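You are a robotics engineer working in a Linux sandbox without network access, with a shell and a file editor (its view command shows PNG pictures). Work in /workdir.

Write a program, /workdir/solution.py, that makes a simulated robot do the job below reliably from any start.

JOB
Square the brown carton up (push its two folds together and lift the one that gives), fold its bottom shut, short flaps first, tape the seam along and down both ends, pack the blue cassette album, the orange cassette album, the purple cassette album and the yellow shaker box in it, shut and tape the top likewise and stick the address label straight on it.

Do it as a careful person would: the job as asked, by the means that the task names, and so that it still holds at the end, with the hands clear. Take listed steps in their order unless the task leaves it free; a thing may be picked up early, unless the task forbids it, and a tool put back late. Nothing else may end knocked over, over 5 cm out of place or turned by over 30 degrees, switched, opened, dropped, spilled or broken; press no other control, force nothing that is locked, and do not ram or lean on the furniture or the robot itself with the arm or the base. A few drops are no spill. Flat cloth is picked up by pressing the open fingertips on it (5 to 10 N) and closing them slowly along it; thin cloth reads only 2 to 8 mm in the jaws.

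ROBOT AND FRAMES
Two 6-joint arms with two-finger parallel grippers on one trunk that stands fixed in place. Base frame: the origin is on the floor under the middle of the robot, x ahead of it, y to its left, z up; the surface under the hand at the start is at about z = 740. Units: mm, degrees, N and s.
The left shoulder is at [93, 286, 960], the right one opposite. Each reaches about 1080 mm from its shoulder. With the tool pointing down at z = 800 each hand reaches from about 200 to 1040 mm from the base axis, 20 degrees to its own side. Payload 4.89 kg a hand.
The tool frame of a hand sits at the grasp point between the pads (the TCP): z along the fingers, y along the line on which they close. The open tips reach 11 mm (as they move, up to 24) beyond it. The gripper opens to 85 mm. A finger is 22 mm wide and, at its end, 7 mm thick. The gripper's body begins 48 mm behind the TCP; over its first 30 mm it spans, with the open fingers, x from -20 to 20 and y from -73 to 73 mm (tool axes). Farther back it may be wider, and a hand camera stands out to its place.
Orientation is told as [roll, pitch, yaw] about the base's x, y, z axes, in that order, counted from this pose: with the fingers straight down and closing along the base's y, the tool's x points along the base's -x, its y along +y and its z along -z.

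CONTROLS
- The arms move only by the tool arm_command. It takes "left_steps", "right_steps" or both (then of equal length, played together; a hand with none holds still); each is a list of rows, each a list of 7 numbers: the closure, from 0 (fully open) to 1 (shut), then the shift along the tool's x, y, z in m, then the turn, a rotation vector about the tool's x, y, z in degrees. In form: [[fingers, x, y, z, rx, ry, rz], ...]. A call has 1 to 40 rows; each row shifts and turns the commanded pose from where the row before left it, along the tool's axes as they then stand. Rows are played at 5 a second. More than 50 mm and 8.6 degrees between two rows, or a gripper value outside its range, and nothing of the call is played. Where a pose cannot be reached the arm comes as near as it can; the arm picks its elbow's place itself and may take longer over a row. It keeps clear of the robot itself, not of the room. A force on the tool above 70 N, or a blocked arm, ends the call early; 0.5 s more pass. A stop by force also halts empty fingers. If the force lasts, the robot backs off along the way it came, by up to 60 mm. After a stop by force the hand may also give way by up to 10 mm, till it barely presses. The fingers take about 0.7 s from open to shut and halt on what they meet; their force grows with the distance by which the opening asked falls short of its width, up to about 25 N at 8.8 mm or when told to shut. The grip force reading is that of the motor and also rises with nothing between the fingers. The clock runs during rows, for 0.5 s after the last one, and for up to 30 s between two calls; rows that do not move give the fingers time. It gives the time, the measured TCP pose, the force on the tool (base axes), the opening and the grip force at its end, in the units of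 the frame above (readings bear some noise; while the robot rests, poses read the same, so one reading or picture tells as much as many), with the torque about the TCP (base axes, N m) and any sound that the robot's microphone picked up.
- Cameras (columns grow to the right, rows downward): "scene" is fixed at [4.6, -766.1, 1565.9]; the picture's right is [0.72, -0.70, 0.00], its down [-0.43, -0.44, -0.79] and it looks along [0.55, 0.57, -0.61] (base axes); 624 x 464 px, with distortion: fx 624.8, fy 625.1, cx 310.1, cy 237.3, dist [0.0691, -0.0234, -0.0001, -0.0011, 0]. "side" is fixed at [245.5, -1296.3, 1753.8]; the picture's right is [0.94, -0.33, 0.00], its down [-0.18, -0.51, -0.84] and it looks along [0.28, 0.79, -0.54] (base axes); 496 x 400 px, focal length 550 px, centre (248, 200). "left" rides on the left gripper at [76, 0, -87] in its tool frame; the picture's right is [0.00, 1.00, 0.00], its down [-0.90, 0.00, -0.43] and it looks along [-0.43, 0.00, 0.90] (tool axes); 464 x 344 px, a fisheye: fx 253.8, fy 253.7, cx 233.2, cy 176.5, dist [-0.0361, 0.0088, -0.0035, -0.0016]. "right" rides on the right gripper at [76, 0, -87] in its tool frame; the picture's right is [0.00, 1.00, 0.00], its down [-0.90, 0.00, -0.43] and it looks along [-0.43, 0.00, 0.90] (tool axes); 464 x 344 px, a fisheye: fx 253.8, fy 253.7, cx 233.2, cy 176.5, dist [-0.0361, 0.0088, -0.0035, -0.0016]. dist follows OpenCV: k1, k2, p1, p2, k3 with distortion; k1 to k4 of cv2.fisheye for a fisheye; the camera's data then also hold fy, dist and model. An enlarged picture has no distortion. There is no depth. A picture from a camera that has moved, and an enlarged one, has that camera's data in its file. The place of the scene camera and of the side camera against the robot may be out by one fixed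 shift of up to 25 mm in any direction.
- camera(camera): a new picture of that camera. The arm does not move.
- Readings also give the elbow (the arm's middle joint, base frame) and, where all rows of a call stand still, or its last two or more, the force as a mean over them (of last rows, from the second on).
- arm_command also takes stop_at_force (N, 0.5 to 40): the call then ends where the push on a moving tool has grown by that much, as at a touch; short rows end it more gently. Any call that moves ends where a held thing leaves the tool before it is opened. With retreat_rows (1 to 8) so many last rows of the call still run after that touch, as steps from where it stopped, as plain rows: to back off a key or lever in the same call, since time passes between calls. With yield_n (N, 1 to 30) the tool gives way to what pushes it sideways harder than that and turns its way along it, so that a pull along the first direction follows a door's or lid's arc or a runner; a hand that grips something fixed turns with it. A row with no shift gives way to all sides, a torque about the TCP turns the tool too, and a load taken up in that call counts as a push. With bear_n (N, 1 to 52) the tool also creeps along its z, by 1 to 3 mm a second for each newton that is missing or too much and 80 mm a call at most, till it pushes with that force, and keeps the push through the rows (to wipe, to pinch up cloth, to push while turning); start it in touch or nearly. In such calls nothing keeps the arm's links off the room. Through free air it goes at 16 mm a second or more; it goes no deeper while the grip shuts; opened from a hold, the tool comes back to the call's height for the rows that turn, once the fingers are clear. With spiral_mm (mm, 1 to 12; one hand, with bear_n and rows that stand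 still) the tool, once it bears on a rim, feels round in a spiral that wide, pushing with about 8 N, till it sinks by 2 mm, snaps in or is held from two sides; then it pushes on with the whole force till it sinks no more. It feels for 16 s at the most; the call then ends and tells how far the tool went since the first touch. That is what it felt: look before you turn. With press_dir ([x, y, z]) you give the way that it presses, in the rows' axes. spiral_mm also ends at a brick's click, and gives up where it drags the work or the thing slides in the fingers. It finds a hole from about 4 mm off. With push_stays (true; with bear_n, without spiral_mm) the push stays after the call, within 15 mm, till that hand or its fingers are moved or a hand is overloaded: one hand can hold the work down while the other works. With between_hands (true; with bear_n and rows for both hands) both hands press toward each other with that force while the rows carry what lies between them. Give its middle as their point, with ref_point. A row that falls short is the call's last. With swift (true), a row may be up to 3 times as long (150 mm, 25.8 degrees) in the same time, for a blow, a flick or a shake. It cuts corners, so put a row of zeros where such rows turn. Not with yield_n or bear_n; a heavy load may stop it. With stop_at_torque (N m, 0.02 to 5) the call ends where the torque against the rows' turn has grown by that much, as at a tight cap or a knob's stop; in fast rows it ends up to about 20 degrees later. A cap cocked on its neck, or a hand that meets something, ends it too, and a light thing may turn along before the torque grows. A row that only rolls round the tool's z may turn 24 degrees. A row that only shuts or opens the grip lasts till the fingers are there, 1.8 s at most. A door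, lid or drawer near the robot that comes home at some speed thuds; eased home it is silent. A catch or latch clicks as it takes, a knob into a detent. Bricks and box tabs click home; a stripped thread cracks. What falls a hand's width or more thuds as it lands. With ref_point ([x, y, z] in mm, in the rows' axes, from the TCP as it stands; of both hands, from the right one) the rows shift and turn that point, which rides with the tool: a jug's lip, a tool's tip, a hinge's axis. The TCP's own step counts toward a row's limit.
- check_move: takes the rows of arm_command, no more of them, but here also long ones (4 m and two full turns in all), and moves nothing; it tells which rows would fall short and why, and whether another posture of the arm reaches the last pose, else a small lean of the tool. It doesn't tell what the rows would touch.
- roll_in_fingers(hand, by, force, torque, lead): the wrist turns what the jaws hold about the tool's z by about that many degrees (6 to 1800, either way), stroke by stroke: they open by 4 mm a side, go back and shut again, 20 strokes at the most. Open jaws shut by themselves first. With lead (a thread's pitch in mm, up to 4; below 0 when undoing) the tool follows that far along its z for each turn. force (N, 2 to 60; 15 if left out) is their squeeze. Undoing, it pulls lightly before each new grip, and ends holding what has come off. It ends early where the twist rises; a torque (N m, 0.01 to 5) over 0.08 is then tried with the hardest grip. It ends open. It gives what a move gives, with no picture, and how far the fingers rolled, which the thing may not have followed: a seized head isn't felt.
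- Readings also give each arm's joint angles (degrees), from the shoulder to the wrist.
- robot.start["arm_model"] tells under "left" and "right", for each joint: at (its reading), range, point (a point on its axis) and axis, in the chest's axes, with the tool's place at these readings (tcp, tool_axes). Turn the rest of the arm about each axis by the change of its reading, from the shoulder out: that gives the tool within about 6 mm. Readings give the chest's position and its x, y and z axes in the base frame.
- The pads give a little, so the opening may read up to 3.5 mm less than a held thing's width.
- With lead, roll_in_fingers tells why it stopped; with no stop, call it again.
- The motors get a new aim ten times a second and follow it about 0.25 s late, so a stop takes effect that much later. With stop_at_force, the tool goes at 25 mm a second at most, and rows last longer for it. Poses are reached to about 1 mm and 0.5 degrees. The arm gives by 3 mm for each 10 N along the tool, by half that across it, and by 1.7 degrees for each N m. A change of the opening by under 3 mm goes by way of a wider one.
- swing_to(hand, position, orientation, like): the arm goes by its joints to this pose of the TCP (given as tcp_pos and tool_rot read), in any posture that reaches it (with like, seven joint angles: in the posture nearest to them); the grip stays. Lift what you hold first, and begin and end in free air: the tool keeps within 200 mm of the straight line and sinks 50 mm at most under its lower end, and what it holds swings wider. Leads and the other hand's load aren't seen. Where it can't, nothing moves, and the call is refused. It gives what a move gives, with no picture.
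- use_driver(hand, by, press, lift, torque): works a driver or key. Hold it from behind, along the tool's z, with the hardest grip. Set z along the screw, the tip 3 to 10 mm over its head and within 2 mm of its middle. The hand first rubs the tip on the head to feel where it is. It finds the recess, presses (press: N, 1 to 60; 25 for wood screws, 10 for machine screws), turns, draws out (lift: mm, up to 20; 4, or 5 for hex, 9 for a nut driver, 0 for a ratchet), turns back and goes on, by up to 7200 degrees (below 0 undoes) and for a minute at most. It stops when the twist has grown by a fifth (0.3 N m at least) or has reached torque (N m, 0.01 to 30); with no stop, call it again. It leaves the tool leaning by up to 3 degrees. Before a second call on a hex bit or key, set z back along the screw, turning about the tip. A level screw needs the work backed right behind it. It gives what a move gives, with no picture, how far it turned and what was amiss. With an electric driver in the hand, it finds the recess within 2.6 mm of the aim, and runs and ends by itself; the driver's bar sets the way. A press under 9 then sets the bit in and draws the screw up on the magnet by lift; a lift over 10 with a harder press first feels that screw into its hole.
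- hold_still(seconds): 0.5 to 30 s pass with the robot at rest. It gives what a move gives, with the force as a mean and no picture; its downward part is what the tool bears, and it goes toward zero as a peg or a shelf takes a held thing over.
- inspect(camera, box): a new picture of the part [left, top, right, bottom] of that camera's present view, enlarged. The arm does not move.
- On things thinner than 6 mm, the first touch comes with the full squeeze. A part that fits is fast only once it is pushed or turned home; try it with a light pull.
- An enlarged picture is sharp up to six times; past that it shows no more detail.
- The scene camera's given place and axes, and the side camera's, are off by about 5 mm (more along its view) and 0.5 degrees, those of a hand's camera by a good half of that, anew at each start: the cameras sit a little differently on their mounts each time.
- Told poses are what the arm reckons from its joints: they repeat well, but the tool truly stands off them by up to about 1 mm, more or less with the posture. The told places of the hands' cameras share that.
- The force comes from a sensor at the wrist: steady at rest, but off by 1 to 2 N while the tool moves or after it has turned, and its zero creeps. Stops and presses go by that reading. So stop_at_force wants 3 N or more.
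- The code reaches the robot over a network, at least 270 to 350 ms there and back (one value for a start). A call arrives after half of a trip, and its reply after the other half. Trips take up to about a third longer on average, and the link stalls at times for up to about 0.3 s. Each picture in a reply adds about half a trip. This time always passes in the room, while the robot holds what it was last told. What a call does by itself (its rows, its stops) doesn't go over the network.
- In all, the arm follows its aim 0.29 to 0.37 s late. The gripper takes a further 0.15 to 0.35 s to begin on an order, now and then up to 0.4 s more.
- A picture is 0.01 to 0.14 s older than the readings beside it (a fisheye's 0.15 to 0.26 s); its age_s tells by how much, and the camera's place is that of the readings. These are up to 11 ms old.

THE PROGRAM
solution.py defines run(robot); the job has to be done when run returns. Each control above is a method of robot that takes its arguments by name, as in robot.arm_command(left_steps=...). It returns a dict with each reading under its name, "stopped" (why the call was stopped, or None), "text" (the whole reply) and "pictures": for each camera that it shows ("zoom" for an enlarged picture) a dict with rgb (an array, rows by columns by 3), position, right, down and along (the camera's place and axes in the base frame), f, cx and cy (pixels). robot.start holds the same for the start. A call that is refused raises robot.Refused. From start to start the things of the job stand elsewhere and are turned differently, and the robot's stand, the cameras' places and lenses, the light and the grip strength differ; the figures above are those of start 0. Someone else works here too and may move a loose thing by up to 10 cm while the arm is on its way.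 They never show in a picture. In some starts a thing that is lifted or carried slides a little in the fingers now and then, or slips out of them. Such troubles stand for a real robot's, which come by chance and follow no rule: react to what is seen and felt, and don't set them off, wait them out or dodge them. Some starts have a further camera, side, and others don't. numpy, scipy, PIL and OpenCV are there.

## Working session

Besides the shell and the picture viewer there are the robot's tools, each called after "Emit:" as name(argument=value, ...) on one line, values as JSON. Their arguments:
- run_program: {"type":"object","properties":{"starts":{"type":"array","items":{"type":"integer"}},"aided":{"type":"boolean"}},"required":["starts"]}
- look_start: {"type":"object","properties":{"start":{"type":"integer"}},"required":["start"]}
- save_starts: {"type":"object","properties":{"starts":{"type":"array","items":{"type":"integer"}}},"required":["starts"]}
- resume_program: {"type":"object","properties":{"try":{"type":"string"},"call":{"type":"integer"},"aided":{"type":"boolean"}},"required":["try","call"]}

Start 0 reads:
clock: 0.0
left_tcp_pos: [571.0, 408.5, 1089.7]
left_tool_rot: [-0.1, 0.0, 0.0]
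left_force: [0.0, 0.0, 0.0]
left_torque: [0.0, 0.0, 0.0]
left_opening: 85.3
left_grasp_force: 0.0
left_joint angles: [-14.0, 0.6, 0.0, 97.2, 97.8, 89.9, -14.0]
left_elbow: [66.2, 413.9, 1385.0]
right_tcp_pos: [592.8, -188.7, 1101.6]
right_tool_rot: [0.0, 0.1, 0.0]
right_force: [0.0, 0.0, 0.0]
right_torque: [0.0, 0.0, 0.0]
right_opening: 85.3
right_grasp_force: 0.1
right_joint angles: [10.1, 10.2, 0.0, 84.9, 95.0, 90.0, 10.1]
right_elbow: [133.0, -399.8, 1378.0]
chest position: [0.1, -0.0, 960.0]
chest axes: [[1.0, 0.0, 0.0], [0.0, 1.0, 0.0], [0.0, 0.0, 1.0]]
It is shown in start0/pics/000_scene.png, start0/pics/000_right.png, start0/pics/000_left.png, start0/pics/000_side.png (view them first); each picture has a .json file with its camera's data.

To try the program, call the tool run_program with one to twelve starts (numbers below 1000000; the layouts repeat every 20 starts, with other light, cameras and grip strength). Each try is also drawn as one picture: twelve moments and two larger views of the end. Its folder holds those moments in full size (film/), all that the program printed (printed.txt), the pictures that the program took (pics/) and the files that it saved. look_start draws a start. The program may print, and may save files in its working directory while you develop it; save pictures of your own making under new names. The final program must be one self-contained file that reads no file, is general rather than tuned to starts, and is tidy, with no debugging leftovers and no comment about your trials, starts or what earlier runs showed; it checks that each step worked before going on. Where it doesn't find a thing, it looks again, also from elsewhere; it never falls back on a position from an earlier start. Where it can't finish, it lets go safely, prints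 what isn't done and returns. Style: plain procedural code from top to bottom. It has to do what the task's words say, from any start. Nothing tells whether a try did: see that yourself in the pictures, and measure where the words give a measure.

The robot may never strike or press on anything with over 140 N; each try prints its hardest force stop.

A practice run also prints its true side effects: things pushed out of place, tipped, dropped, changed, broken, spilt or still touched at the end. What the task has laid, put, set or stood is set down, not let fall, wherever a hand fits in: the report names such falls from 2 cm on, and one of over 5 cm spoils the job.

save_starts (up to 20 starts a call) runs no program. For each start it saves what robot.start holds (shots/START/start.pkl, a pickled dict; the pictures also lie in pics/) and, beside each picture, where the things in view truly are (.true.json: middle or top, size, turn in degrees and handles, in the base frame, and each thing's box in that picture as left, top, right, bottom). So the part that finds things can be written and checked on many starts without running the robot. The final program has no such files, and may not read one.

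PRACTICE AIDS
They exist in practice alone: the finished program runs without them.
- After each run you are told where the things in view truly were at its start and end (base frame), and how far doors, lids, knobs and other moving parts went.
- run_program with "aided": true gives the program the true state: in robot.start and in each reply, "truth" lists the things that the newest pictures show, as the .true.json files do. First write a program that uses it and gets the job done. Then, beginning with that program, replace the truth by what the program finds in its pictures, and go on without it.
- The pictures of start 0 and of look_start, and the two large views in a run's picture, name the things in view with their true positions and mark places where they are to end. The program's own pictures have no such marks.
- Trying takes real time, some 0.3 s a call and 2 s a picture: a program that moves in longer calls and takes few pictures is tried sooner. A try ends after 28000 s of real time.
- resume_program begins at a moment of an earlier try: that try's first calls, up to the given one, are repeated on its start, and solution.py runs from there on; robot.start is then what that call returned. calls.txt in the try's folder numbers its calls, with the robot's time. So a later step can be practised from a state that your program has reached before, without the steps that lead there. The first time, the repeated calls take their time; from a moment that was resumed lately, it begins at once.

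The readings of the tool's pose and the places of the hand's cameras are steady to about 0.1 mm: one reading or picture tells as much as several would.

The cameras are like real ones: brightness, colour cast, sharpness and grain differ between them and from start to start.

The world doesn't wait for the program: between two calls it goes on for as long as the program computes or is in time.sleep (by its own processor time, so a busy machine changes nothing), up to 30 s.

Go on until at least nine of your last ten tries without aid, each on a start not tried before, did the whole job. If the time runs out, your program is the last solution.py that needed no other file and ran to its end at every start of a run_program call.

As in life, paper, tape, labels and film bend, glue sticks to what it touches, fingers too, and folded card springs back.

```bash
cd /workdir; ls -laR . | head -50; nproc; free -g; python3 --version; for f in start0/pics/*.json; do echo $f; cat $f; echo; done
```

```text
.:
total 16
drwxr-xr-x  4 agent agent 4096 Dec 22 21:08 .
drwxr-xr-x 22 root  root  4096 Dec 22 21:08 ..
drwxr-xr-x  2 agent agent 4096 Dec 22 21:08 pics
drwxr-xr-x  3 agent agent 4096 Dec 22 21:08 start0

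./pics:
total 8
drwxr-xr-x 2 agent agent 4096 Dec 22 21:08 .
drwxr-xr-x 4 agent agent 4096 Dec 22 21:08 ..

./start0:
total 12
drwxr-xr-x 3 agent agent 4096 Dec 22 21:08 .
drwxr-xr-x 4 agent agent 4096 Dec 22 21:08 ..
drwxr-xr-x 2 agent agent 4096 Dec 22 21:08 pics

./start0/pics:
total 1216
drwxr-xr-x 2 agent agent   4096 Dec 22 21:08 .
drwxr-xr-x 3 agent agent   4096 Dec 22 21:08 ..
-rw-r--r-- 1 agent agent    271 Jan  1  1970 000_left.json
-rw-r--r-- 1 agent agent 236791 Jan  1  1970 000_left.png
-rw-r--r-- 1 agent agent    274 Jan  1  1970 000_right.json
-rw-r--r-- 1 agent agent 235339 Jan  1  1970 000_right.png
-rw-r--r-- 1 agent agent    274 Jan  1  1970 000_scene.json
-rw-r--r-- 1 agent agent 457999 Jan  1  1970 000_scene.png
-rw-r--r-- 1 agent agent    197 Jan  1  1970 000_side.json
-rw-r--r-- 1 agent agent 283572 Jan  1  1970 000_side.png
2
               total        used        free      shared  buff/cache   available
Mem:               3           0           3           0           0           3
Swap:              0           0           0
Python 3.13.15
start0/pics/000_left.json
{"position": [493.8, 408.8, 1176.9], "right": [0.0005, 1.0, -0.0032], "down": [0.9022, 0.001, 0.4314], "along": [0.4314, -0.0031, -0.9022], "f": 253.8, "cx": 233.2, "cy": 176.5, "fy": 253.7, "dist": [-0.0361, 0.0088, -0.0035, -0.0016], "model": "fisheye", "age_s": 0.219}
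start0/pics/000_right.json
{"position": [516.5, -189.3, 1188.5], "right": [-0.0012, 1.0, -0.0018], "down": [0.9029, 0.0019, 0.4298], "along": [0.4298, -0.0012, -0.9029], "f": 253.8, "cx": 233.2, "cy": 176.5, "fy": 253.7, "dist": [-0.0361, 0.0088, -0.0035, -0.0016], "model": "fisheye", "age_s": 0.162}
start0/pics/000_scene.json
{"position": [4.6, -766.1, 1565.9], "right": [0.7188, -0.6952, 0.0], "down": [-0.4272, -0.4417, -0.789], "along": [0.5485, 0.5671, -0.6145], "f": 624.8, "cx": 310.1, "cy": 237.3, "fy": 625.1, "dist": [0.0691, -0.0234, -0.0001, -0.0011, 0], "model": "radial", "age_s": 0.043}
start0/pics/000_side.json
{"position": [245.5, -1296.3, 1753.8], "right": [0.9442, -0.3294, 0.0], "down": [-0.1785, -0.5118, -0.8404], "along": [0.2768, 0.7935, -0.542], "f": 549.5, "cx": 248.0, "cy": 200.0, "age_s": 0.036}
```

View /workdir/start0/pics/000_scene.png

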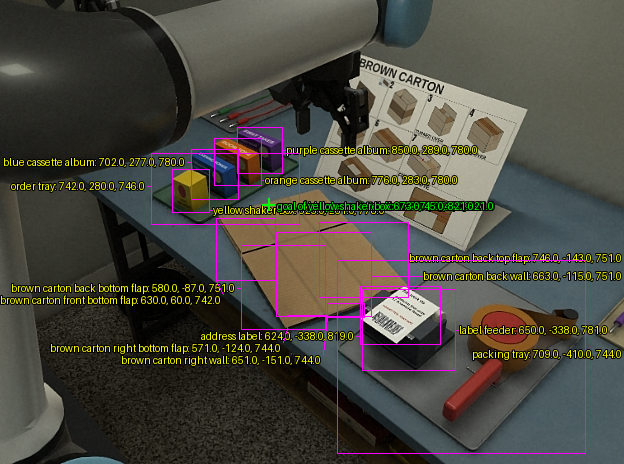

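View /workdir/start0/pics/000_right.png

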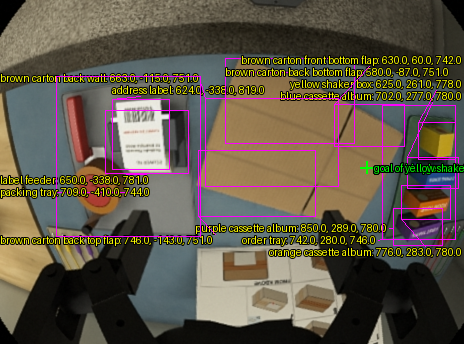

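View /workdir/start0/pics/000_left.png

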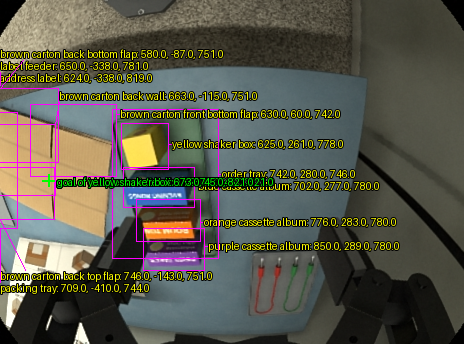

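View /workdir/start0/pics/000_side.png

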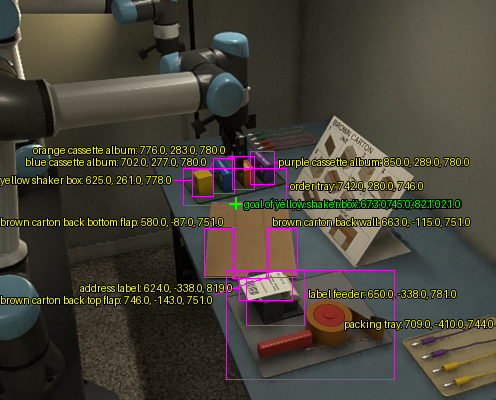

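Emit:
save_starts(starts=[0,1,2,3,4,5,6,7,8,9,10,11,12,13,14,15,16,17,18,19])

```text
shots/0: start.pkl, pics/000_scene.true.json, pics/000_right.true.json, pics/000_left.true.json, pics/000_side.true.json
shots/1: start.pkl, pics/000_scene.true.json, pics/000_right.true.json, pics/000_left.true.json, pics/000_side.true.json
shots/2: start.pkl, pics/000_scene.true.json, pics/000_right.true.json, pics/000_left.true.json, pics/000_side.true.json
shots/3: start.pkl, pics/000_scene.true.json, pics/000_right.true.json, pics/000_left.true.json, pics/000_side.true.json
shots/4: start.pkl, pics/000_scene.true.json, pics/000_right.true.json, pics/000_left.true.json, pics/000_side.true.json
shots/5: start.pkl, pics/000_scene.true.json, pics/000_right.true.json, pics/000_left.true.json, pics/000_side.true.json
shots/6: start.pkl, pics/000_scene.true.json, pics/000_right.true.json, pics/000_left.true.json, pics/000_side.true.json
shots/7: start.pkl, pics/000_scene.true.json, pics/000_right.true.json, pics/000_left.true.json, pics/000_side.true.json
shots/8: start.pkl, pics/000_scene.true.json, pics/000_right.true.json, pics/000_left.true.json, pics/000_side.true.json
shots/9: start.pkl, pics/000_scene.true.json, pics/000_right.true.json, pics/000_left.true.json, pics/000_side.true.json
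shots/10: start.pkl, pics/000_scene.true.json, pics/000_right.true.json, pics/000_left.true.json, pics/000_side.true.json
shots/11: start.pkl, pics/000_scene.true.json, pics/000_right.true.json, pics/000_left.true.json, pics/000_side.true.json
shots/12: start.pkl, pics/000_scene.true.json, pics/000_right.true.json, pics/000_left.true.json, pics/000_side.true.json
shots/13: start.pkl, pics/000_scene.true.json, pics/000_right.true.json, pics/000_left.true.json, pics/000_side.true.json
shots/14: start.pkl, pics/000_scene.true.json, pics/000_right.true.json, pics/000_left.true.json, pics/000_side.true.json
shots/15: start.pkl, pics/000_scene.true.json, pics/000_right.true.json, pics/000_left.true.json, pics/000_side.true.json
shots/16: start.pkl, pics/000_scene.true.json, pics/000_right.true.json, pics/000_left.true.json, pics/000_side.true.json
shots/17: start.pkl, pics/000_scene.true.json, pics/000_right.true.json, pics/000_left.true.json, pics/000_side.true.json
shots/18: start.pkl, pics/000_scene.true.json, pics/000_right.true.json, pics/000_left.true.json, pics/000_side.true.json
shots/19: start.pkl, pics/000_scene.true.json, pics/000_right.true.json, pics/000_left.true.json, pics/000_side.true.json
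```

```bash
cd /workdir; ls shots/0 shots/0/pics; for f in shots/0/pics/*.true.json; do echo $f; cat $f; echo; done; python3 -c "
import pickle
d=pickle.load(open('shots/0/start.pkl','rb'))
for k,v in d.items():
    if k!='pictures': print(k,':',v)
print({k:{a:b for a,b in v.items() if a!='rgb'} for k,v in d['pictures'].items()})
"
```

```text
shots/0:
pics
start.pkl

shots/0/pics:
000_left.json
000_left.png
000_left.true.json
000_right.json
000_right.png
000_right.true.json
000_scene.json
000_scene.png
000_scene.true.json
000_side.json
000_side.png
000_side.true.json
shots/0/pics/000_left.true.json
{"time_s": 0.0, "things": [{"name": "blue cassette album", "centre": [702.0, 277.0, 780.0], "size": [112.0, 38.0, 72.0], "yaw": -88.0, "tilt": 0, "foot_top_z": [744.0, 816.0], "box": [123, 167, 194, 207]}, {"name": "brown carton inside", "top": [673.0, 45.0, 821.0], "size": [218.0, 143.0], "yaw": -109.0}, {"name": "orange cassette album", "centre": [776.0, 283.0, 780.0], "size": [112.0, 38.0, 72.0], "yaw": -86.0, "tilt": 0, "foot_top_z": [744.0, 816.0], "box": [136, 199, 200, 241]}, {"name": "purple cassette album", "centre": [850.0, 289.0, 780.0], "size": [112.0, 38.0, 72.0], "yaw": -84.0, "tilt": 0, "foot_top_z": [744.0, 816.0], "box": [143, 228, 204, 270]}, {"name": "yellow shaker box", "centre": [625.0, 261.0, 778.0], "size": [52.0, 52.0, 68.0], "yaw": -82.0, "tilt": 0, "foot_top_z": [744.0, 812.0], "box": [121, 123, 168, 169]}, {"name": "address label", "centre": [624.0, -338.0, 819.0], "size": [76.0, 114.0, 0.0], "yaw": -90.0, "tilt": 0, "foot_top_z": [818.0, 820.0], "box": [-42, 139, -24, 181]}, {"name": "label feeder", "centre": [650.0, -338.0, 781.0], "size": [120.0, 118.0, 75.0], "yaw": -90.0, "tilt": 0, "foot_top_z": [744.0, 819.0], "box": [-42, 141, -3, 183]}, {"name":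 "brown carton right bottom flap", "centre": [571.0, -124.0, 744.0], "handles": [[550.0, -90.0, 744.0]], "moves": "turns", "axis": [0.32, 0.95, -0.03], "pivot": [609.0, -137.0, 744.0], "now": -0.0, "shut_open": [90.0, 0.0]}, {"name": "brown carton right wall", "centre": [651.0, -151.0, 744.0], "moves": "turns", "axis": [-0.95, 0.32, 0.0], "pivot": [676.0, -77.0, 743.0], "now": 2.0, "shut_open": [90.0, 0.0]}, {"name": "brown carton back wall", "centre": [663.0, -115.0, 751.0], "moves": "turns", "axis": [-0.95, 0.32, 0.0], "pivot": [626.0, -224.0, 749.0], "now": 178.0, "shut_open": [90.0, 0.0], "box": [-8, 124, 55, 195]}, {"name": "brown carton back bottom flap", "centre": [580.0, -87.0, 751.0], "handles": [[538.0, -112.0, 751.0]], "moves": "turns", "axis": [-0.32, -0.95, 0.0], "pivot": [617.0, -100.0, 751.0], "now": 0.0, "shut_open": [90.0, 0.0], "box": [-11, 88, 58, 162]}, {"name": "brown carton back top flap", "centre": [746.0, -143.0, 751.0], "handles": [[775.0, -153.0, 751.0]], "moves": "turns", "axis": [0.32, 0.95, 0.0], "pivot": [708.0, -131.0, 751.0], "now": 0.0, "shut_open": [90.0, 0.0], "box": [-3, 167, 54, 219]}, {"name": "order tray", "centre": [742.0, 280.0, 746.0], "size": [170.0, 330.0, 12.0], "yaw": -86.0, "tilt": 0, "foot_top_z": [740.0, 752.0], "box": [112, 109, 218, 258]}, {"name": "packing tray", "centre": [709.0, -410.0, 744.0], "size": [280.0, 340.0, 8.0], "yaw": -90.0, "tilt": 0, "foot_top_z": [740.0, 748.0], "box": [-40, 112, 17, 228]}, {"name": "brown carton front bottom flap", "centre": [630.0, 60.0, 742.0], "handles": [[612.0, 105.0, 742.0]], "moves": "turns", "axis": [0.32, 0.95, 0.0], "pivot": [667.0, 47.0, 742.0], "now": 0.0, "shut_open": [90.0, 0.0], "box": [30, 104, 116, 176]}]}
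shots/0/pics/000_right.true.json
{"time_s": 0.0, "things": [{"name": "blue cassette album", "centre": [702.0, 277.0, 780.0], "size": [112.0, 38.0, 72.0], "yaw": -88.0, "tilt": 0, "foot_top_z": [744.0, 816.0], "box": [407, 157, 458, 188]}, {"name": "brown carton inside", "top": [673.0, 45.0, 821.0], "size": [218.0, 143.0], "yaw": -109.0}, {"name": "orange cassette album", "centre": [776.0, 283.0, 780.0], "size": [112.0, 38.0, 72.0], "yaw": -86.0, "tilt": 0, "foot_top_z": [744.0, 816.0], "box": [401, 185, 450, 219]}, {"name": "purple cassette album", "centre": [850.0, 289.0, 780.0], "size": [112.0, 38.0, 72.0], "yaw": -84.0, "tilt": 0, "foot_top_z": [744.0, 816.0], "box": [393, 208, 442, 245]}, {"name": "yellow shaker box", "centre": [625.0, 261.0, 778.0], "size": [52.0, 52.0, 68.0], "yaw": -82.0, "tilt": 0, "foot_top_z": [744.0, 812.0], "box": [418, 122, 455, 159]}, {"name": "address label", "centre": [624.0, -338.0, 819.0], "size": [76.0, 114.0, 0.0], "yaw": -90.0, "tilt": 0, "foot_top_z": [818.0, 820.0], "box": [112, 99, 169, 169]}, {"name": "label feeder", "centre": [650.0, -338.0, 781.0], "size": [120.0, 118.0, 75.0], "yaw": -90.0, "tilt": 0, "foot_top_z": [744.0, 819.0], "box": [105, 110, 188, 173]}, {"name": "brown carton right bottom flap", "centre": [571.0, -124.0, 744.0], "handles": [[550.0, -90.0, 744.0]], "moves": "turns", "axis": [0.32, 0.95, -0.03], "pivot": [609.0, -137.0, 744.0], "now": -0.0, "shut_open": [90.0, 0.0]}, {"name": "brown carton right wall", "centre": [651.0, -151.0, 744.0], "moves": "turns", "axis": [-0.95, 0.32, 0.0], "pivot": [676.0, -77.0, 743.0], "now": 2.0, "shut_open": [90.0, 0.0]}, {"name": "brown carton back wall", "centre": [663.0, -115.0, 751.0], "moves": "turns", "axis": [-0.95, 0.32, 0.0], "pivot": [626.0, -224.0, 749.0], "now": 178.0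, "shut_open": [90.0, 0.0], "box": [205, 98, 338, 186]}, {"name": "brown carton back bottom flap", "centre": [580.0, -87.0, 751.0], "handles": [[538.0, -112.0, 751.0]], "moves": "turns", "axis": [-0.32, -0.95, 0.0], "pivot": [617.0, -100.0, 751.0], "now": 0.0, "shut_open": [90.0, 0.0], "box": [225, 58, 354, 143]}, {"name": "brown carton back top flap", "centre": [746.0, -143.0, 751.0], "handles": [[775.0, -153.0, 751.0]], "moves": "turns", "axis": [0.32, 0.95, 0.0], "pivot": [708.0, -131.0, 751.0], "now": 0.0, "shut_open": [90.0, 0.0], "box": [198, 150, 315, 216]}, {"name": "order tray", "centre": [742.0, 280.0, 746.0], "size": [170.0, 330.0, 12.0], "yaw": -86.0, "tilt": 0, "foot_top_z": [740.0, 752.0], "box": [382, 105, 455, 239]}, {"name": "packing tray", "centre": [709.0, -410.0, 744.0], "size": [280.0, 340.0, 8.0], "yaw": -90.0, "tilt": 0, "foot_top_z": [740.0, 748.0], "box": [56, 76, 200, 236]}, {"name": "brown carton front bottom flap", "centre": [630.0, 60.0, 742.0], "handles": [[612.0, 105.0, 742.0]], "moves": "turns", "axis": [0.32, 0.95, 0.0], "pivot": [667.0, 47.0, 742.0], "now": 0.0, "shut_open": [90.0, 0.0], "box": [334, 104, 404, 146]}]}
shots/0/pics/000_scene.true.json
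{"time_s": 0.0, "things": [{"name": "blue cassette album", "centre": [702.0, 277.0, 780.0], "size": [112.0, 38.0, 72.0], "yaw": -88.0, "tilt": 0, "foot_top_z": [744.0, 816.0], "box": [191, 149, 238, 199]}, {"name": "brown carton inside", "top": [673.0, 45.0, 821.0], "size": [218.0, 143.0], "yaw": -109.0}, {"name": "orange cassette album", "centre": [776.0, 283.0, 780.0], "size": [112.0, 38.0, 72.0], "yaw": -86.0, "tilt": 0, "foot_top_z": [744.0, 816.0], "box": [214, 138, 261, 185]}, {"name": "purple cassette album", "centre": [850.0, 289.0, 780.0], "size": [112.0, 38.0, 72.0], "yaw": -84.0, "tilt": 0, "foot_top_z": [744.0, 816.0], "box": [237, 127, 282, 173]}, {"name": "yellow shaker box", "centre": [625.0, 261.0, 778.0], "size": [52.0, 52.0, 68.0], "yaw": -82.0, "tilt": 0, "foot_top_z": [744.0, 812.0], "box": [172, 169, 209, 212]}, {"name": "address label", "centre": [624.0, -338.0, 819.0], "size": [76.0, 114.0, 0.0], "yaw": -90.0, "tilt": 0, "foot_top_z": [818.0, 820.0], "box": [360, 286, 440, 344]}, {"name": "label feeder", "centre": [650.0, -338.0, 781.0], "size": [120.0, 118.0, 75.0], "yaw": -90.0, "tilt": 0, "foot_top_z": [744.0, 819.0], "box": [362, 289, 455, 370]}, {"name": "brown carton right bottom flap", "centre": [571.0, -124.0, 744.0], "handles": [[550.0, -90.0, 744.0]], "moves": "turns", "axis": [0.32, 0.95, -0.03], "pivot": [609.0, -137.0, 744.0], "now": -0.0, "shut_open": [90.0, 0.0], "box": [287, 315, 326, 329]}, {"name": "brown carton right wall", "centre": [651.0, -151.0, 744.0], "moves": "turns", "axis": [-0.95, 0.32, 0.0], "pivot": [676.0, -77.0, 743.0], "now": 2.0, "shut_open": [90.0, 0.0], "box": [327, 303, 364, 317]}, {"name": "brown carton back wall", "centre": [663.0, -115.0, 751.0], "moves": "turns", "axis": [-0.95, 0.32, 0.0], "pivot": [626.0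, -224.0, 749.0], "now": 178.0, "shut_open": [90.0, 0.0], "box": [276, 232, 371, 316]}, {"name": "brown carton back bottom flap", "centre": [580.0, -87.0, 751.0], "handles": [[538.0, -112.0, 751.0]], "moves": "turns", "axis": [-0.32, -0.95, 0.0], "pivot": [617.0, -100.0, 751.0], "now": 0.0, "shut_open": [90.0, 0.0], "box": [241, 245, 325, 329]}, {"name": "brown carton back top flap", "centre": [746.0, -143.0, 751.0], "handles": [[775.0, -153.0, 751.0]], "moves": "turns", "axis": [0.32, 0.95, 0.0], "pivot": [708.0, -131.0, 751.0], "now": 0.0, "shut_open": [90.0, 0.0], "box": [319, 222, 408, 297]}, {"name": "order tray", "centre": [742.0, 280.0, 746.0], "size": [170.0, 330.0, 12.0], "yaw": -86.0, "tilt": 0, "foot_top_z": [740.0, 752.0], "box": [151, 153, 299, 224]}, {"name": "packing tray", "centre": [709.0, -410.0, 744.0], "size": [280.0, 340.0, 8.0], "yaw": -90.0, "tilt": 0, "foot_top_z": [740.0, 748.0], "box": [337, 260, 585, 453]}, {"name": "brown carton front bottom flap", "centre": [630.0, 60.0, 742.0], "handles": [[612.0, 105.0, 742.0]], "moves": "turns", "axis": [0.32, 0.95, 0.0], "pivot": [667.0, 47.0, 742.0], "now": 0.0, "shut_open": [90.0, 0.0], "box": [216, 218, 275, 280]}]}
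shots/0/pics/000_side.true.json
{"time_s": 0.0, "things": [{"name": "blue cassette album", "centre": [702.0, 277.0, 780.0], "size": [112.0, 38.0, 72.0], "yaw": -88.0, "tilt": 0, "foot_top_z": [744.0, 816.0], "box": [213, 158, 234, 193]}, {"name": "brown carton inside", "top": [673.0, 45.0, 821.0], "size": [218.0, 143.0], "yaw": -109.0}, {"name": "orange cassette album", "centre": [776.0, 283.0, 780.0], "size": [112.0, 38.0, 72.0], "yaw": -86.0, "tilt": 0, "foot_top_z": [744.0, 816.0], "box": [232, 156, 254, 189]}, {"name": "purple cassette album", "centre": [850.0, 289.0, 780.0], "size": [112.0, 38.0, 72.0], "yaw": -84.0, "tilt": 0, "foot_top_z": [744.0, 816.0], "box": [250, 151, 274, 184]}, {"name": "yellow shaker box", "centre": [625.0, 261.0, 778.0], "size": [52.0, 52.0, 68.0], "yaw": -82.0, "tilt": 0, "foot_top_z": [744.0, 812.0], "box": [192, 169, 213, 196]}, {"name": "address label", "centre": [624.0, -338.0, 819.0], "size": [76.0, 114.0, 0.0], "yaw": -90.0, "tilt": 0, "foot_top_z": [818.0, 820.0], "box": [239, 271, 292, 300]}, {"name": "label feeder", "centre": [650.0, -338.0, 781.0], "size": [120.0, 118.0, 75.0], "yaw": -90.0, "tilt": 0, "foot_top_z": [744.0, 819.0], "box": [246, 269, 304, 325]}, {"name": "brown carton right bottom flap", "centre": [571.0, -124.0, 744.0], "handles": [[550.0, -90.0, 744.0]], "moves": "turns", "axis": [0.32, 0.95, -0.03], "pivot": [609.0, -137.0, 744.0], "now": -0.0, "shut_open": [90.0, 0.0]}, {"name": "brown carton right wall", "centre": [651.0, -151.0, 744.0], "moves": "turns", "axis": [-0.95, 0.32, 0.0], "pivot": [676.0, -77.0, 743.0], "now": 2.0, "shut_open": [90.0, 0.0]}, {"name": "brown carton back wall", "centre": [663.0, -115.0, 751.0], "moves": "turns", "axis": [-0.95, 0.32, 0.0], "pivot": [626.0, -224.0, 749.0], "now": 178.0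, "shut_open": [90.0, 0.0], "box": [232, 227, 268, 278]}, {"name": "brown carton back bottom flap", "centre": [580.0, -87.0, 751.0], "handles": [[538.0, -112.0, 751.0]], "moves": "turns", "axis": [-0.32, -0.95, 0.0], "pivot": [617.0, -100.0, 751.0], "now": 0.0, "shut_open": [90.0, 0.0], "box": [204, 228, 234, 277]}, {"name": "brown carton back top flap", "centre": [746.0, -143.0, 751.0], "handles": [[775.0, -153.0, 751.0]], "moves": "turns", "axis": [0.32, 0.95, 0.0], "pivot": [708.0, -131.0, 751.0], "now": 0.0, "shut_open": [90.0, 0.0], "box": [266, 228, 297, 277]}, {"name": "order tray", "centre": [742.0, 280.0, 746.0], "size": [170.0, 330.0, 12.0], "yaw": -86.0, "tilt": 0, "foot_top_z": [740.0, 752.0], "box": [183, 168, 286, 205]}, {"name": "packing tray", "centre": [709.0, -410.0, 744.0], "size": [280.0, 340.0, 8.0], "yaw": -90.0, "tilt": 0, "foot_top_z": [740.0, 748.0], "box": [226, 270, 394, 379]}, {"name": "brown carton front bottom flap", "centre": [630.0, 60.0, 742.0], "handles": [[612.0, 105.0, 742.0]], "moves": "turns", "axis": [0.32, 0.95, 0.0], "pivot": [667.0, 47.0, 742.0], "now": 0.0, "shut_open": [90.0, 0.0]}]}
stopped : None
text : clock: 0.0
left_tcp_pos: [571.0, 408.5, 1089.7]
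left_tool_rot: [-0.1, 0.0, 0.0]
left_force: [0.0, 0.0, 0.0]
left_torque: [0.0, 0.0, 0.0]
left_opening: 85.3
left_grasp_force: 0.0
left_joint angles: [-14.0, 0.6, 0.0, 97.2, 97.8, 89.9, -14.0]
left_elbow: [66.2, 413.9, 1385.0]
right_tcp_pos: [592.8, -188.7, 1101.6]
right_tool_rot: [0.0, 0.1, 0.0]
right_force: [0.0, 0.0, 0.0]
right_torque: [0.0, 0.0, 0.0]
right_opening: 85.3
right_grasp_force: 0.1
right_joint angles: [10.1, 10.2, 0.0, 84.9, 95.0, 90.0, 10.1]
right_elbow: [133.0, -399.8, 1378.0]
chest position: [0.1, -0.0, 960.0]
chest axes: [[1.0, 0.0, 0.0], [0.0, 1.0, 0.0], [0.0, 0.0, 1.0]]
clock : 0.0
left_tcp_pos : [571.0, 408.5, 1089.7]
left_tool_rot : [-0.1, 0.0, 0.0]
left_force : [0.0, 0.0, 0.0]
left_torque : [0.0, 0.0, 0.0]
left_opening : 85.3
left_grasp_force : 0.0
left_joint angles : [-14.0, 0.6, 0.0, 97.2, 97.8, 89.9, -14.0]
left_elbow : [66.2, 413.9, 1385.0]
right_tcp_pos : [592.8, -188.7, 1101.6]
right_tool_rot : [0.0, 0.1, 0.0]
right_force : [0.0, 0.0, 0.0]
right_torque : [0.0, 0.0, 0.0]
right_opening : 85.3
right_grasp_force : 0.1
right_joint angles : [10.1, 10.2, 0.0, 84.9, 95.0, 90.0, 10.1]
right_elbow : [133.0, -399.8, 1378.0]
chest position : [0.1, -0.0, 960.0]
chest axes : [[1.0, 0.0, 0.0], [0.0, 1.0, 0.0], [0.0, 0.0, 1.0]]
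arm_model : {'left': {'at': [-13.96, 0.63, 0.0, 97.18, 97.82, 89.93, -13.98], 'range': [[-170.0, 170.0], [-95.0, 112.0], [0.0, 0.0], [2.0, 164.0], [-66.0, 273.0], [-170.0, 170.0], [-175.0, 175.0]], 'point': [[60.0, 420.0, 0.0], [93.3, 286.1, 0.0], [93.3, 286.1, 0.0], [66.2, 414.3, 425.0], [443.1, 508.0, 371.7], [473.7, 384.7, 371.7], [570.8, 408.7, 271.7]], 'axis': [[0.0, 0.0, -1.0], [-0.2412, 0.9705, 0.0], [0.0, 0.0, 0.0], [-0.2412, 0.9705, 0.0], [0.2412, -0.9705, 0.0], [0.9705, 0.2412, 0.0002], [-0.0005, 0.0012, 1.0]], 'slides': [False, False, False, False, False, False, False], 'tcp': [570.9, 408.6, 129.7], 'tool_axes': [[-1.0, 0.0005, -0.0005], [0.0005, 1.0, -0.0012], [0.0005, -0.0012, -1.0]]}, 'right': {'at': [10.12, 10.17, 0.0, 84.91, 95.01, 89.98, 10.07], 'range': [[-170.0, 170.0], [-95.0, 112.0], [0.0, 0.0], [2.0, 164.0], [-66.0, 273.0], [-170.0, 170.0], [-175.0, 175.0]], 'point': [[60.0, -420.0, 0.0], [35.8, -284.1, 0.0], [35.8, -284.1, 0.0], [132.6, -399.9, 418.3], [517.0, -331.3, 383.6], [494.7, -206.3, 383.6], [593.0, -188.7, 283.5]], 'axis': [[0.0, 0.0, 1.0], [-0.1757, 0.9844, 0.0], [0.0, 0.0, 0.0], [-0.1757, 0.9844, 0.0], [0.1757, -0.9844, 0.0], [-0.9844, -0.1757, 0.0012], [-0.0013, 0.0001, -1.0]], 'slides': [False, False, False, False, False, False, False], 'tcp': [592.8, -188.7, 141.4], 'tool_axes': [[-1.0, -0.0008, 0.0013], [-0.0008, 1.0, 0.0001], [-0.0013, 0.0001, -1.0]]}}
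{'scene': {'position': array([   4.6, -766.1, 1565.9]), 'right': array([ 0.7188, -0.6952,  0.    ]), 'down': array([-0.4272, -0.4417, -0.789 ]), 'along': array([ 0.5485,  0.5671, -0.6145]), 'f': 624.8, 'cx': 310.1, 'cy': 237.3, 'fy': 625.1, 'dist': array([ 0.0691, -0.0234, -0.0001, -0.0011,  0.    ]), 'model': 'radial', 'age_s': 0.043}, 'right': {'position': array([ 516.5, -189.3, 1188.5]), 'right': array([-0.0012,  1.    , -0.0018]), 'down': array([0.9029, 0.0019, 0.4298]), 'along': array([ 0.4298, -0.0012, -0.9029]), 'f': 253.8, 'cx': 233.2, 'cy': 176.5, 'fy': 253.7, 'dist': array([-0.0361,  0.0088, -0.0035, -0.0016]), 'model': 'fisheye', 'age_s': 0.162}, 'left': {'position': array([ 493.8,  408.8, 1176.9]), 'right': array([ 5.0e-04,  1.0e+00, -3.2e-03]), 'down': array([0.9022, 0.001 , 0.4314]), 'along': array([ 0.4314, -0.0031, -0.9022]), 'f': 253.8, 'cx': 233.2, 'cy': 176.5, 'fy': 253.7, 'dist': array([-0.0361,  0.0088, -0.0035, -0.0016]), 'model': 'fisheye', 'age_s': 0.219}, 'side': {'position': array([  245.5, -1296.3,  1753.8]), 'right': array([ 0.9442, -0.3294,  0.    ]), 'down': array([-0.1785, -0.5118, -0.8404]), 'along': array([ 0.2768,  0.7935, -0.542 ]), 'f': 549.5, 'cx': 248.0, 'cy': 200.0, 'age_s': 0.036}}
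```

```bash
cd /workdir; cat > /workdir/mont.py <<'E'
import sys
from PIL import Image, ImageDraw
def mont(files,out,cols,scale=1.0,label=True):
    ims=[Image.open(f).convert('RGB') for f in files]
    w=int(max(i.width for i in ims)*scale);h=int(max(i.height for i in ims)*scale)
    rows=(len(ims)+cols-1)//cols
    M=Image.new('RGB',(w*cols,h*rows))
    for k,(i,f) in enumerate(zip(ims,files)):
        s=min(w/i.width,h/i.height)
        i=i.resize((int(i.width*s),int(i.height*s)),Image.LANCZOS)
        if label: ImageDraw.Draw(i).text((2,2),'/'.join(f.split('/')[-3:]),fill=(255,255,0))
        M.paste(i,((k%cols)*w,(k//cols)*h))
    M.save(out)
if __name__=='__main__':
    mont(sys.argv[4:],sys.argv[1],int(sys.argv[2]),float(sys.argv[3]))
E
python3 mont.py /tmp/a.png 4 0.75 $(for i in $(seq 0 11); do echo shots/$i/pics/000_scene.png; done)
python3 - <<'E'
import json,glob,pickle
for s in range(20):
    T={}
    for f in glob.glob(f'shots/{s}/pics/*.true.json'):
        for t in json.load(open(f))['things']: T[t['name']]=t
    d=pickle.load(open(f'shots/{s}/start.pkl','rb'))
    print(s, d['chest position'], d['left_tcp_pos'], d['right_tcp_pos'], d['pictures']['scene']['position'])
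    if s<4:
      for n,t in sorted(T.items()):
        print('   ',n,t.get('centre',t.get('top')),t.get('size'),t.get('yaw'),t.get('pivot'),t.get('now'))
    else:
      print('   ',[(n[:9],t.get('centre',t.get('top'))[:2],t.get('yaw')) for n,t in sorted(T.items()) if n in('brown carton inside','order tray','packing tray','label feeder')],T['brown carton inside']['size'],T['brown carton inside']['top'][2])
E
```

```text
0 [0.1, -0.0, 960.0] [571.0, 408.5, 1089.7] [592.8, -188.7, 1101.6] [   4.6 -766.1 1565.9]
    address label [624.0, -338.0, 819.0] [76.0, 114.0, 0.0] -90.0 None None
    blue cassette album [702.0, 277.0, 780.0] [112.0, 38.0, 72.0] -88.0 None None
    brown carton back bottom flap [580.0, -87.0, 751.0] None None [617.0, -100.0, 751.0] 0.0
    brown carton back top flap [746.0, -143.0, 751.0] None None [708.0, -131.0, 751.0] 0.0
    brown carton back wall [663.0, -115.0, 751.0] None None [626.0, -224.0, 749.0] 178.0
    brown carton front bottom flap [630.0, 60.0, 742.0] None None [667.0, 47.0, 742.0] 0.0
    brown carton inside [673.0, 45.0, 821.0] [218.0, 143.0] -109.0 None None
    brown carton right bottom flap [571.0, -124.0, 744.0] None None [609.0, -137.0, 744.0] -0.0
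    brown carton right wall [651.0, -151.0, 744.0] None None [676.0, -77.0, 743.0] 2.0
    label feeder [650.0, -338.0, 781.0] [120.0, 118.0, 75.0] -90.0 None None
    orange cassette album [776.0, 283.0, 780.0] [112.0, 38.0, 72.0] -86.0 None None
    order tray [742.0, 280.0, 746.0] [170.0, 330.0, 12.0] -86.0 None None
    packing tray [709.0, -410.0, 744.0] [280.0, 340.0, 8.0] -90.0 None None
    purple cassette album [850.0, 289.0, 780.0] [112.0, 38.0, 72.0] -84.0 None None
    yellow shaker box [625.0, 261.0, 778.0] [52.0, 52.0, 68.0] -82.0 None None
1 [0.1, -0.0, 959.9] [510.5, 362.2, 1054.2] [548.6, -115.9, 1013.1] [  82.5  411.1 1531.1]
    address label [420.0, -386.0, 819.0] [76.0, 114.0, 0.0] -93.0 None None
    blue cassette album [499.0, 251.0, 780.0] [112.0, 38.0, 72.0] -78.0 None None
    brown carton [501.0, -4.0, 742.0] [230.0, 96.0, 4.0] -105.0 None None
    brown carton back bottom flap [375.0, -130.0, 751.0] None None [413.0, -141.0, 751.0] 0.0
    brown carton back top flap [544.0, -177.0, 751.0] None None [506.0, -166.0, 751.0] 0.0
    brown carton back wall [460.0, -153.0, 751.0] None None [429.0, -264.0, 749.0] 178.0
    brown carton front top flap [585.0, -27.0, 742.0] None None [547.0, -17.0, 742.0] 0.0
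    brown carton inside [460.0, 7.0, 821.0] [218.0, 143.0] -105.0 None None
    brown carton left top flap [591.0, 10.0, 748.0] None None [553.0, 21.0, 748.0] 0.0
    brown carton left wall [511.0, 32.0, 748.0] None None [490.0, -43.0, 749.0] 2.0
    brown carton right top flap [531.0, -212.0, 744.0] None None [493.0, -201.0, 744.0] -0.0
    brown carton right wall [450.0, -190.0, 744.0] None None [470.0, -115.0, 743.0] 2.0
    carton leaflet [814.0, -132.0, 873.0] [420.0, 193.0, 265.0] -96.0 None None
    orange cassette album [571.0, 269.0, 780.0] [112.0, 38.0, 72.0] -76.0 None None
    purple cassette album [642.0, 287.0, 780.0] [112.0, 38.0, 72.0] -74.0 None None
    yellow shaker box [426.0, 222.0, 778.0] [52.0, 52.0, 68.0] -72.0 None None
2 [0.0, 0.0, 960.1] [554.4, 570.6, 1066.0] [557.3, -65.0, 1035.2] [1076.7  544.7 1558.4]
    address label [558.0, -251.0, 819.0] [76.0, 114.0, 0.0] -87.0 None None
    blue cassette album [748.0, 418.0, 780.0] [112.0, 38.0, 72.0] 82.0 None None
    brown carton [623.0, 153.0, 742.0] [230.0, 96.0, 4.0] -95.0 None None
    brown carton back bottom flap [523.0, 5.0, 751.0] None None [563.0, 2.0, 751.0] 0.0
    brown carton back top flap [698.0, -9.0, 751.0] None None [659.0, -6.0, 751.0] 0.0
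    brown carton back wall [611.0, -2.0, 751.0] None None [601.0, -116.0, 749.0] 178.0
    brown carton front bottom flap [536.0, 160.0, 742.0] None None [576.0, 157.0, 742.0] 0.0
    brown carton front top flap [711.0, 145.0, 742.0] None None [671.0, 149.0, 742.0] 0.0
    brown carton inside [582.0, 156.0, 821.0] [218.0, 143.0] -95.0 None None
    brown carton left bottom flap [543.0, 197.0, 748.0] None None [583.0, 194.0, 748.0] 0.0
    brown carton left wall [627.0, 190.0, 748.0] None None [620.0, 113.0, 749.0] 2.0
    label feeder [584.0, -250.0, 781.0] [120.0, 118.0, 75.0] -87.0 None None
    orange cassette album [675.0, 425.0, 780.0] [112.0, 38.0, 72.0] 84.0 None None
    order tray [709.0, 422.0, 746.0] [170.0, 330.0, 12.0] 84.0 None None
    purple cassette album [601.0, 432.0, 780.0] [112.0, 38.0, 72.0] 86.0 None None
    yellow shaker box [827.0, 420.0, 778.0] [52.0, 52.0, 68.0] 88.0 None None
3 [-0.1, -0.0, 960.1] [566.3, 435.9, 1014.5] [602.0, -56.7, 1025.1] [1052.8  697.  1442.6]
    address label [616.0, -229.0, 819.0] [76.0, 114.0, 0.0] -89.0 None None
    blue cassette album [730.0, 383.0, 780.0] [112.0, 38.0, 72.0] -7.0 None None
    brown carton [678.0, 125.0, 742.0] [230.0, 96.0, 4.0] -92.0 None None
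    brown carton back bottom flap [584.0, -26.0, 751.0] None None [623.0, -27.0, 751.0] 0.0
    brown carton back top flap [759.0, -33.0, 751.0] None None [719.0, -31.0, 751.0] 0.0
    brown carton back wall [671.0, -29.0, 751.0] None None [666.0, -144.0, 749.0] 178.0
    brown carton front bottom flap [590.0, 129.0, 742.0] None None [630.0, 127.0, 742.0] 0.0
    brown carton front top flap [765.0, 122.0, 742.0] None None [726.0, 123.0, 742.0] 0.0
    brown carton inside [636.0, 127.0, 821.0] [218.0, 143.0] -92.0 None None
    brown carton left bottom flap [596.0, 166.0, 748.0] None None [635.0, 165.0, 748.0] 0.0
    brown carton left wall [679.0, 163.0, 748.0] None None [676.0, 86.0, 749.0] 2.0
    label feeder [642.0, -228.0, 781.0] [120.0, 118.0, 75.0] -89.0 None None
    orange cassette album [736.0, 457.0, 780.0] [112.0, 38.0, 72.0] -5.0 None None
    order tray [733.0, 423.0, 746.0] [170.0, 330.0, 12.0] -5.0 None None
    purple cassette album [742.0, 531.0, 780.0] [112.0, 38.0, 72.0] -3.0 None None
    yellow shaker box [733.0, 305.0, 778.0] [52.0, 52.0, 68.0] -1.0 None None
4 [0.0, 0.0, 960.0] [515.3, 456.5, 1029.8] [551.3, -103.1, 1092.7] [ 505.7 -612.9 1384.2]
    [('brown car', [586.0, 72.0], -94.0), ('label fee', [586.0, -273.0], -92.0), ('order tra', [678.0, 331.0], -81.0)] [218.0, 143.0] 821.0
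5 [0.0, 0.1, 959.9] [513.8, 461.7, 1033.6] [556.5, -63.0, 1098.6] [ 169.2 -872.9 1528.8]
    [('brown car', [584.0, 136.0], -100.0), ('label fee', [578.0, -242.0], -89.0), ('order tra', [608.0, 460.0], 16.0)] [218.0, 143.0] 821.0
6 [-0.2, 0.0, 960.1] [577.4, 297.5, 1063.0] [598.4, -182.1, 1094.4] [ 953.4  459.3 1523.2]
    [('brown car', [578.0, 19.0], -82.0), ('label fee', [598.0, -323.0], -88.0), ('order tra', [640.0, 299.0], 108.0)] [218.0, 143.0] 821.0
7 [-0.0, -0.0, 960.0] [502.3, 409.2, 1055.2] [560.2, -23.1, 1052.8] [1106.9 -145.6 1636.2]
    [('brown car', [640.0, 211.0], -75.0), ('label fee', [663.0, -171.0], -89.0), ('packing t', [723.0, -242.0], -89.0)] [218.0, 143.0] 821.0
8 [0.0, -0.0, 960.1] [438.7, 466.6, 1097.1] [558.9, 46.3, 1043.5] [ 208.  -518.8 1334. ]
    [('brown car', [427.0, 169.0], -86.0)] [218.0, 143.0] 821.0
9 [-0.1, 0.1, 960.1] [530.7, 561.7, 1037.3] [557.6, -52.7, 1094.0] [ 274.  -529.8 1398.3]
    [('brown car', [519.0, 152.0], -88.0), ('label fee', [495.0, -249.0], -95.0), ('order tra', [712.0, 412.0], -76.0)] [218.0, 143.0] 821.0
10 [0.0, 0.0, 960.1] [366.2, 487.4, 1035.1] [560.3, 12.0, 1036.9] [ 331.1  859.4 1463.2]
    [('brown car', [591.0, 188.0], -89.0), ('label fee', [602.0, -169.0], -90.0), ('order tra', [623.0, 511.0], 144.0)] [218.0, 143.0] 821.0
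11 [-0.1, 0.0, 960.0] [503.3, 585.5, 1004.6] [560.7, 8.9, 1046.8] [ 139.4 -236.1 1630.1]
    [('brown car', [477.0, 128.0], -90.0), ('order tra', [563.0, 443.0], -7.0)] [218.0, 143.0] 821.0
12 [0.0, 0.0, 960.0] [518.9, 306.3, 1039.7] [540.2, -151.1, 1076.2] [ -92.9 -763.2 1553.8]
    [('brown car', [573.0, 25.0], -99.0), ('label fee', [533.0, -328.0], -92.0), ('order tra', [640.0, 308.0], -87.0)] [218.0, 143.0] 821.0
13 [-0.2, -0.0, 960.0] [455.3, 596.9, 1058.0] [556.7, 67.3, 1030.5] [ 655.7  806.3 1491.4]
    [('brown car', [473.0, 160.0], -90.0)] [218.0, 143.0] 821.0
14 [0.0, 0.1, 960.0] [533.3, 325.2, 1059.7] [556.8, -68.4, 1051.9] [ 958.6  694.2 1467.8]
    [('brown car', [648.0, 14.0], -89.0), ('order tra', [691.0, 364.0], 151.0)] [218.0, 143.0] 821.0
15 [0.0, -0.1, 959.8] [574.2, 453.7, 1078.7] [555.6, -74.9, 1055.0] [ 291.5  767.6 1322. ]
    [('brown car', [569.0, 141.0], -105.0), ('label fee', [534.0, -261.0], -92.0), ('order tra', [621.0, 365.0], -93.0)] [218.0, 143.0] 821.0
16 [-0.0, -0.1, 960.0] [388.1, 517.2, 1091.6] [560.2, 20.1, 1061.3] [ 336.7 -539.8 1390.4]
    [('brown car', [546.0, 143.0], -77.0)] [218.0, 143.0] 821.0
17 [0.1, -0.1, 960.0] [448.3, 427.1, 1015.9] [560.2, 21.6, 1025.5] [ 937.4 -166.9 1562.3]
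    [('brown car', [477.0, 178.0], -90.0), ('label fee', [500.0, -188.0], -90.0), ('order tra', [568.0, 402.0], 91.0)] [218.0, 143.0] 821.0
18 [0.1, 0.0, 960.0] [518.7, 389.2, 1103.5] [551.4, -102.9, 1073.6] [ 150.5 -851.7 1515.4]
    [('brown car', [630.0, 98.0], -84.0), ('label fee', [629.0, -274.0], -88.0)] [218.0, 143.0] 821.0
19 [-0.0, 0.1, 960.0] [391.1, 507.4, 1003.8] [467.9, 75.7, 1073.0] [ 943.3  801.4 1358.8]
    [('brown car', [427.0, 175.0], -71.0), ('order tra', [495.0, 512.0], -167.0)] [218.0, 143.0] 821.0
```

View /tmp/a.png

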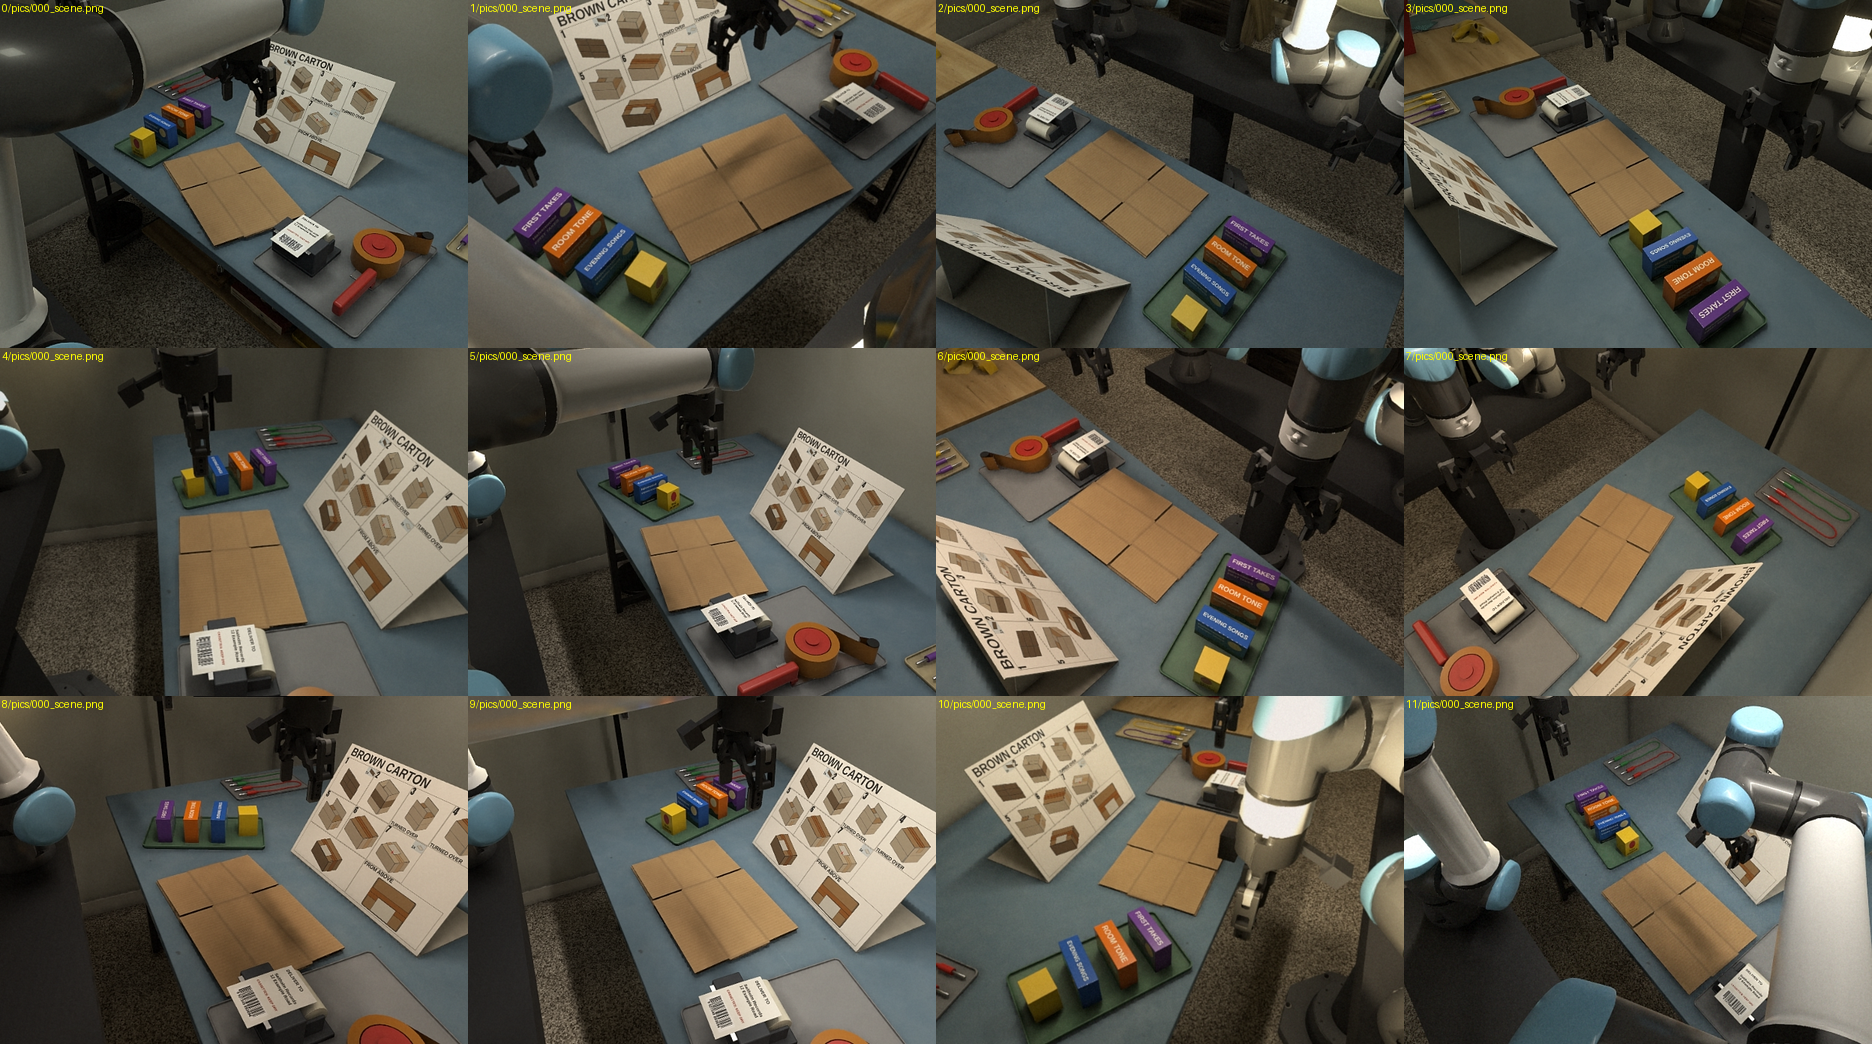

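```bash
cd /workdir; cat > solution.py <<'E'
import numpy as np
from scipy.spatial.transform import Rotation as Rot
R0=np.diag([-1.,1,-1])
def run(robot):
    r=robot.start
    import json
    print(json.dumps(r.get('truth'),indent=0))
    robot.inspect(camera='scene',box=[370,50,624,350])
    robot.inspect(camera='scene',box=[420,80,540,180])
    robot.inspect(camera='scene',box=[520,110,624,220])
    robot.inspect(camera='scene',box=[400,140,520,250])
    robot.inspect(camera='scene',box=[470,170,600,320])
    robot.swing_to(hand='right',position=[560,-380,1020],orientation=[0,0,0])
    r=robot.camera(camera='right')
    print(r['text'])
    for t in r['truth']: print(t)
    robot.swing_to(hand='right',position=[600,-400,900],orientation=[0,0,0])
    r=robot.camera(camera='right')
    for t in r['truth']: print(t)
    robot.inspect(camera='right',box=[130,40,330,240])
    robot.swing_to(hand='right',position=[700,0,1000],orientation=[0,-40,0])
    r=robot.camera(camera='right')
    for t in r['truth']: print(t)
    robot.inspect(camera='right',box=[100,30,370,260])
E
```

```text
(no output)
```

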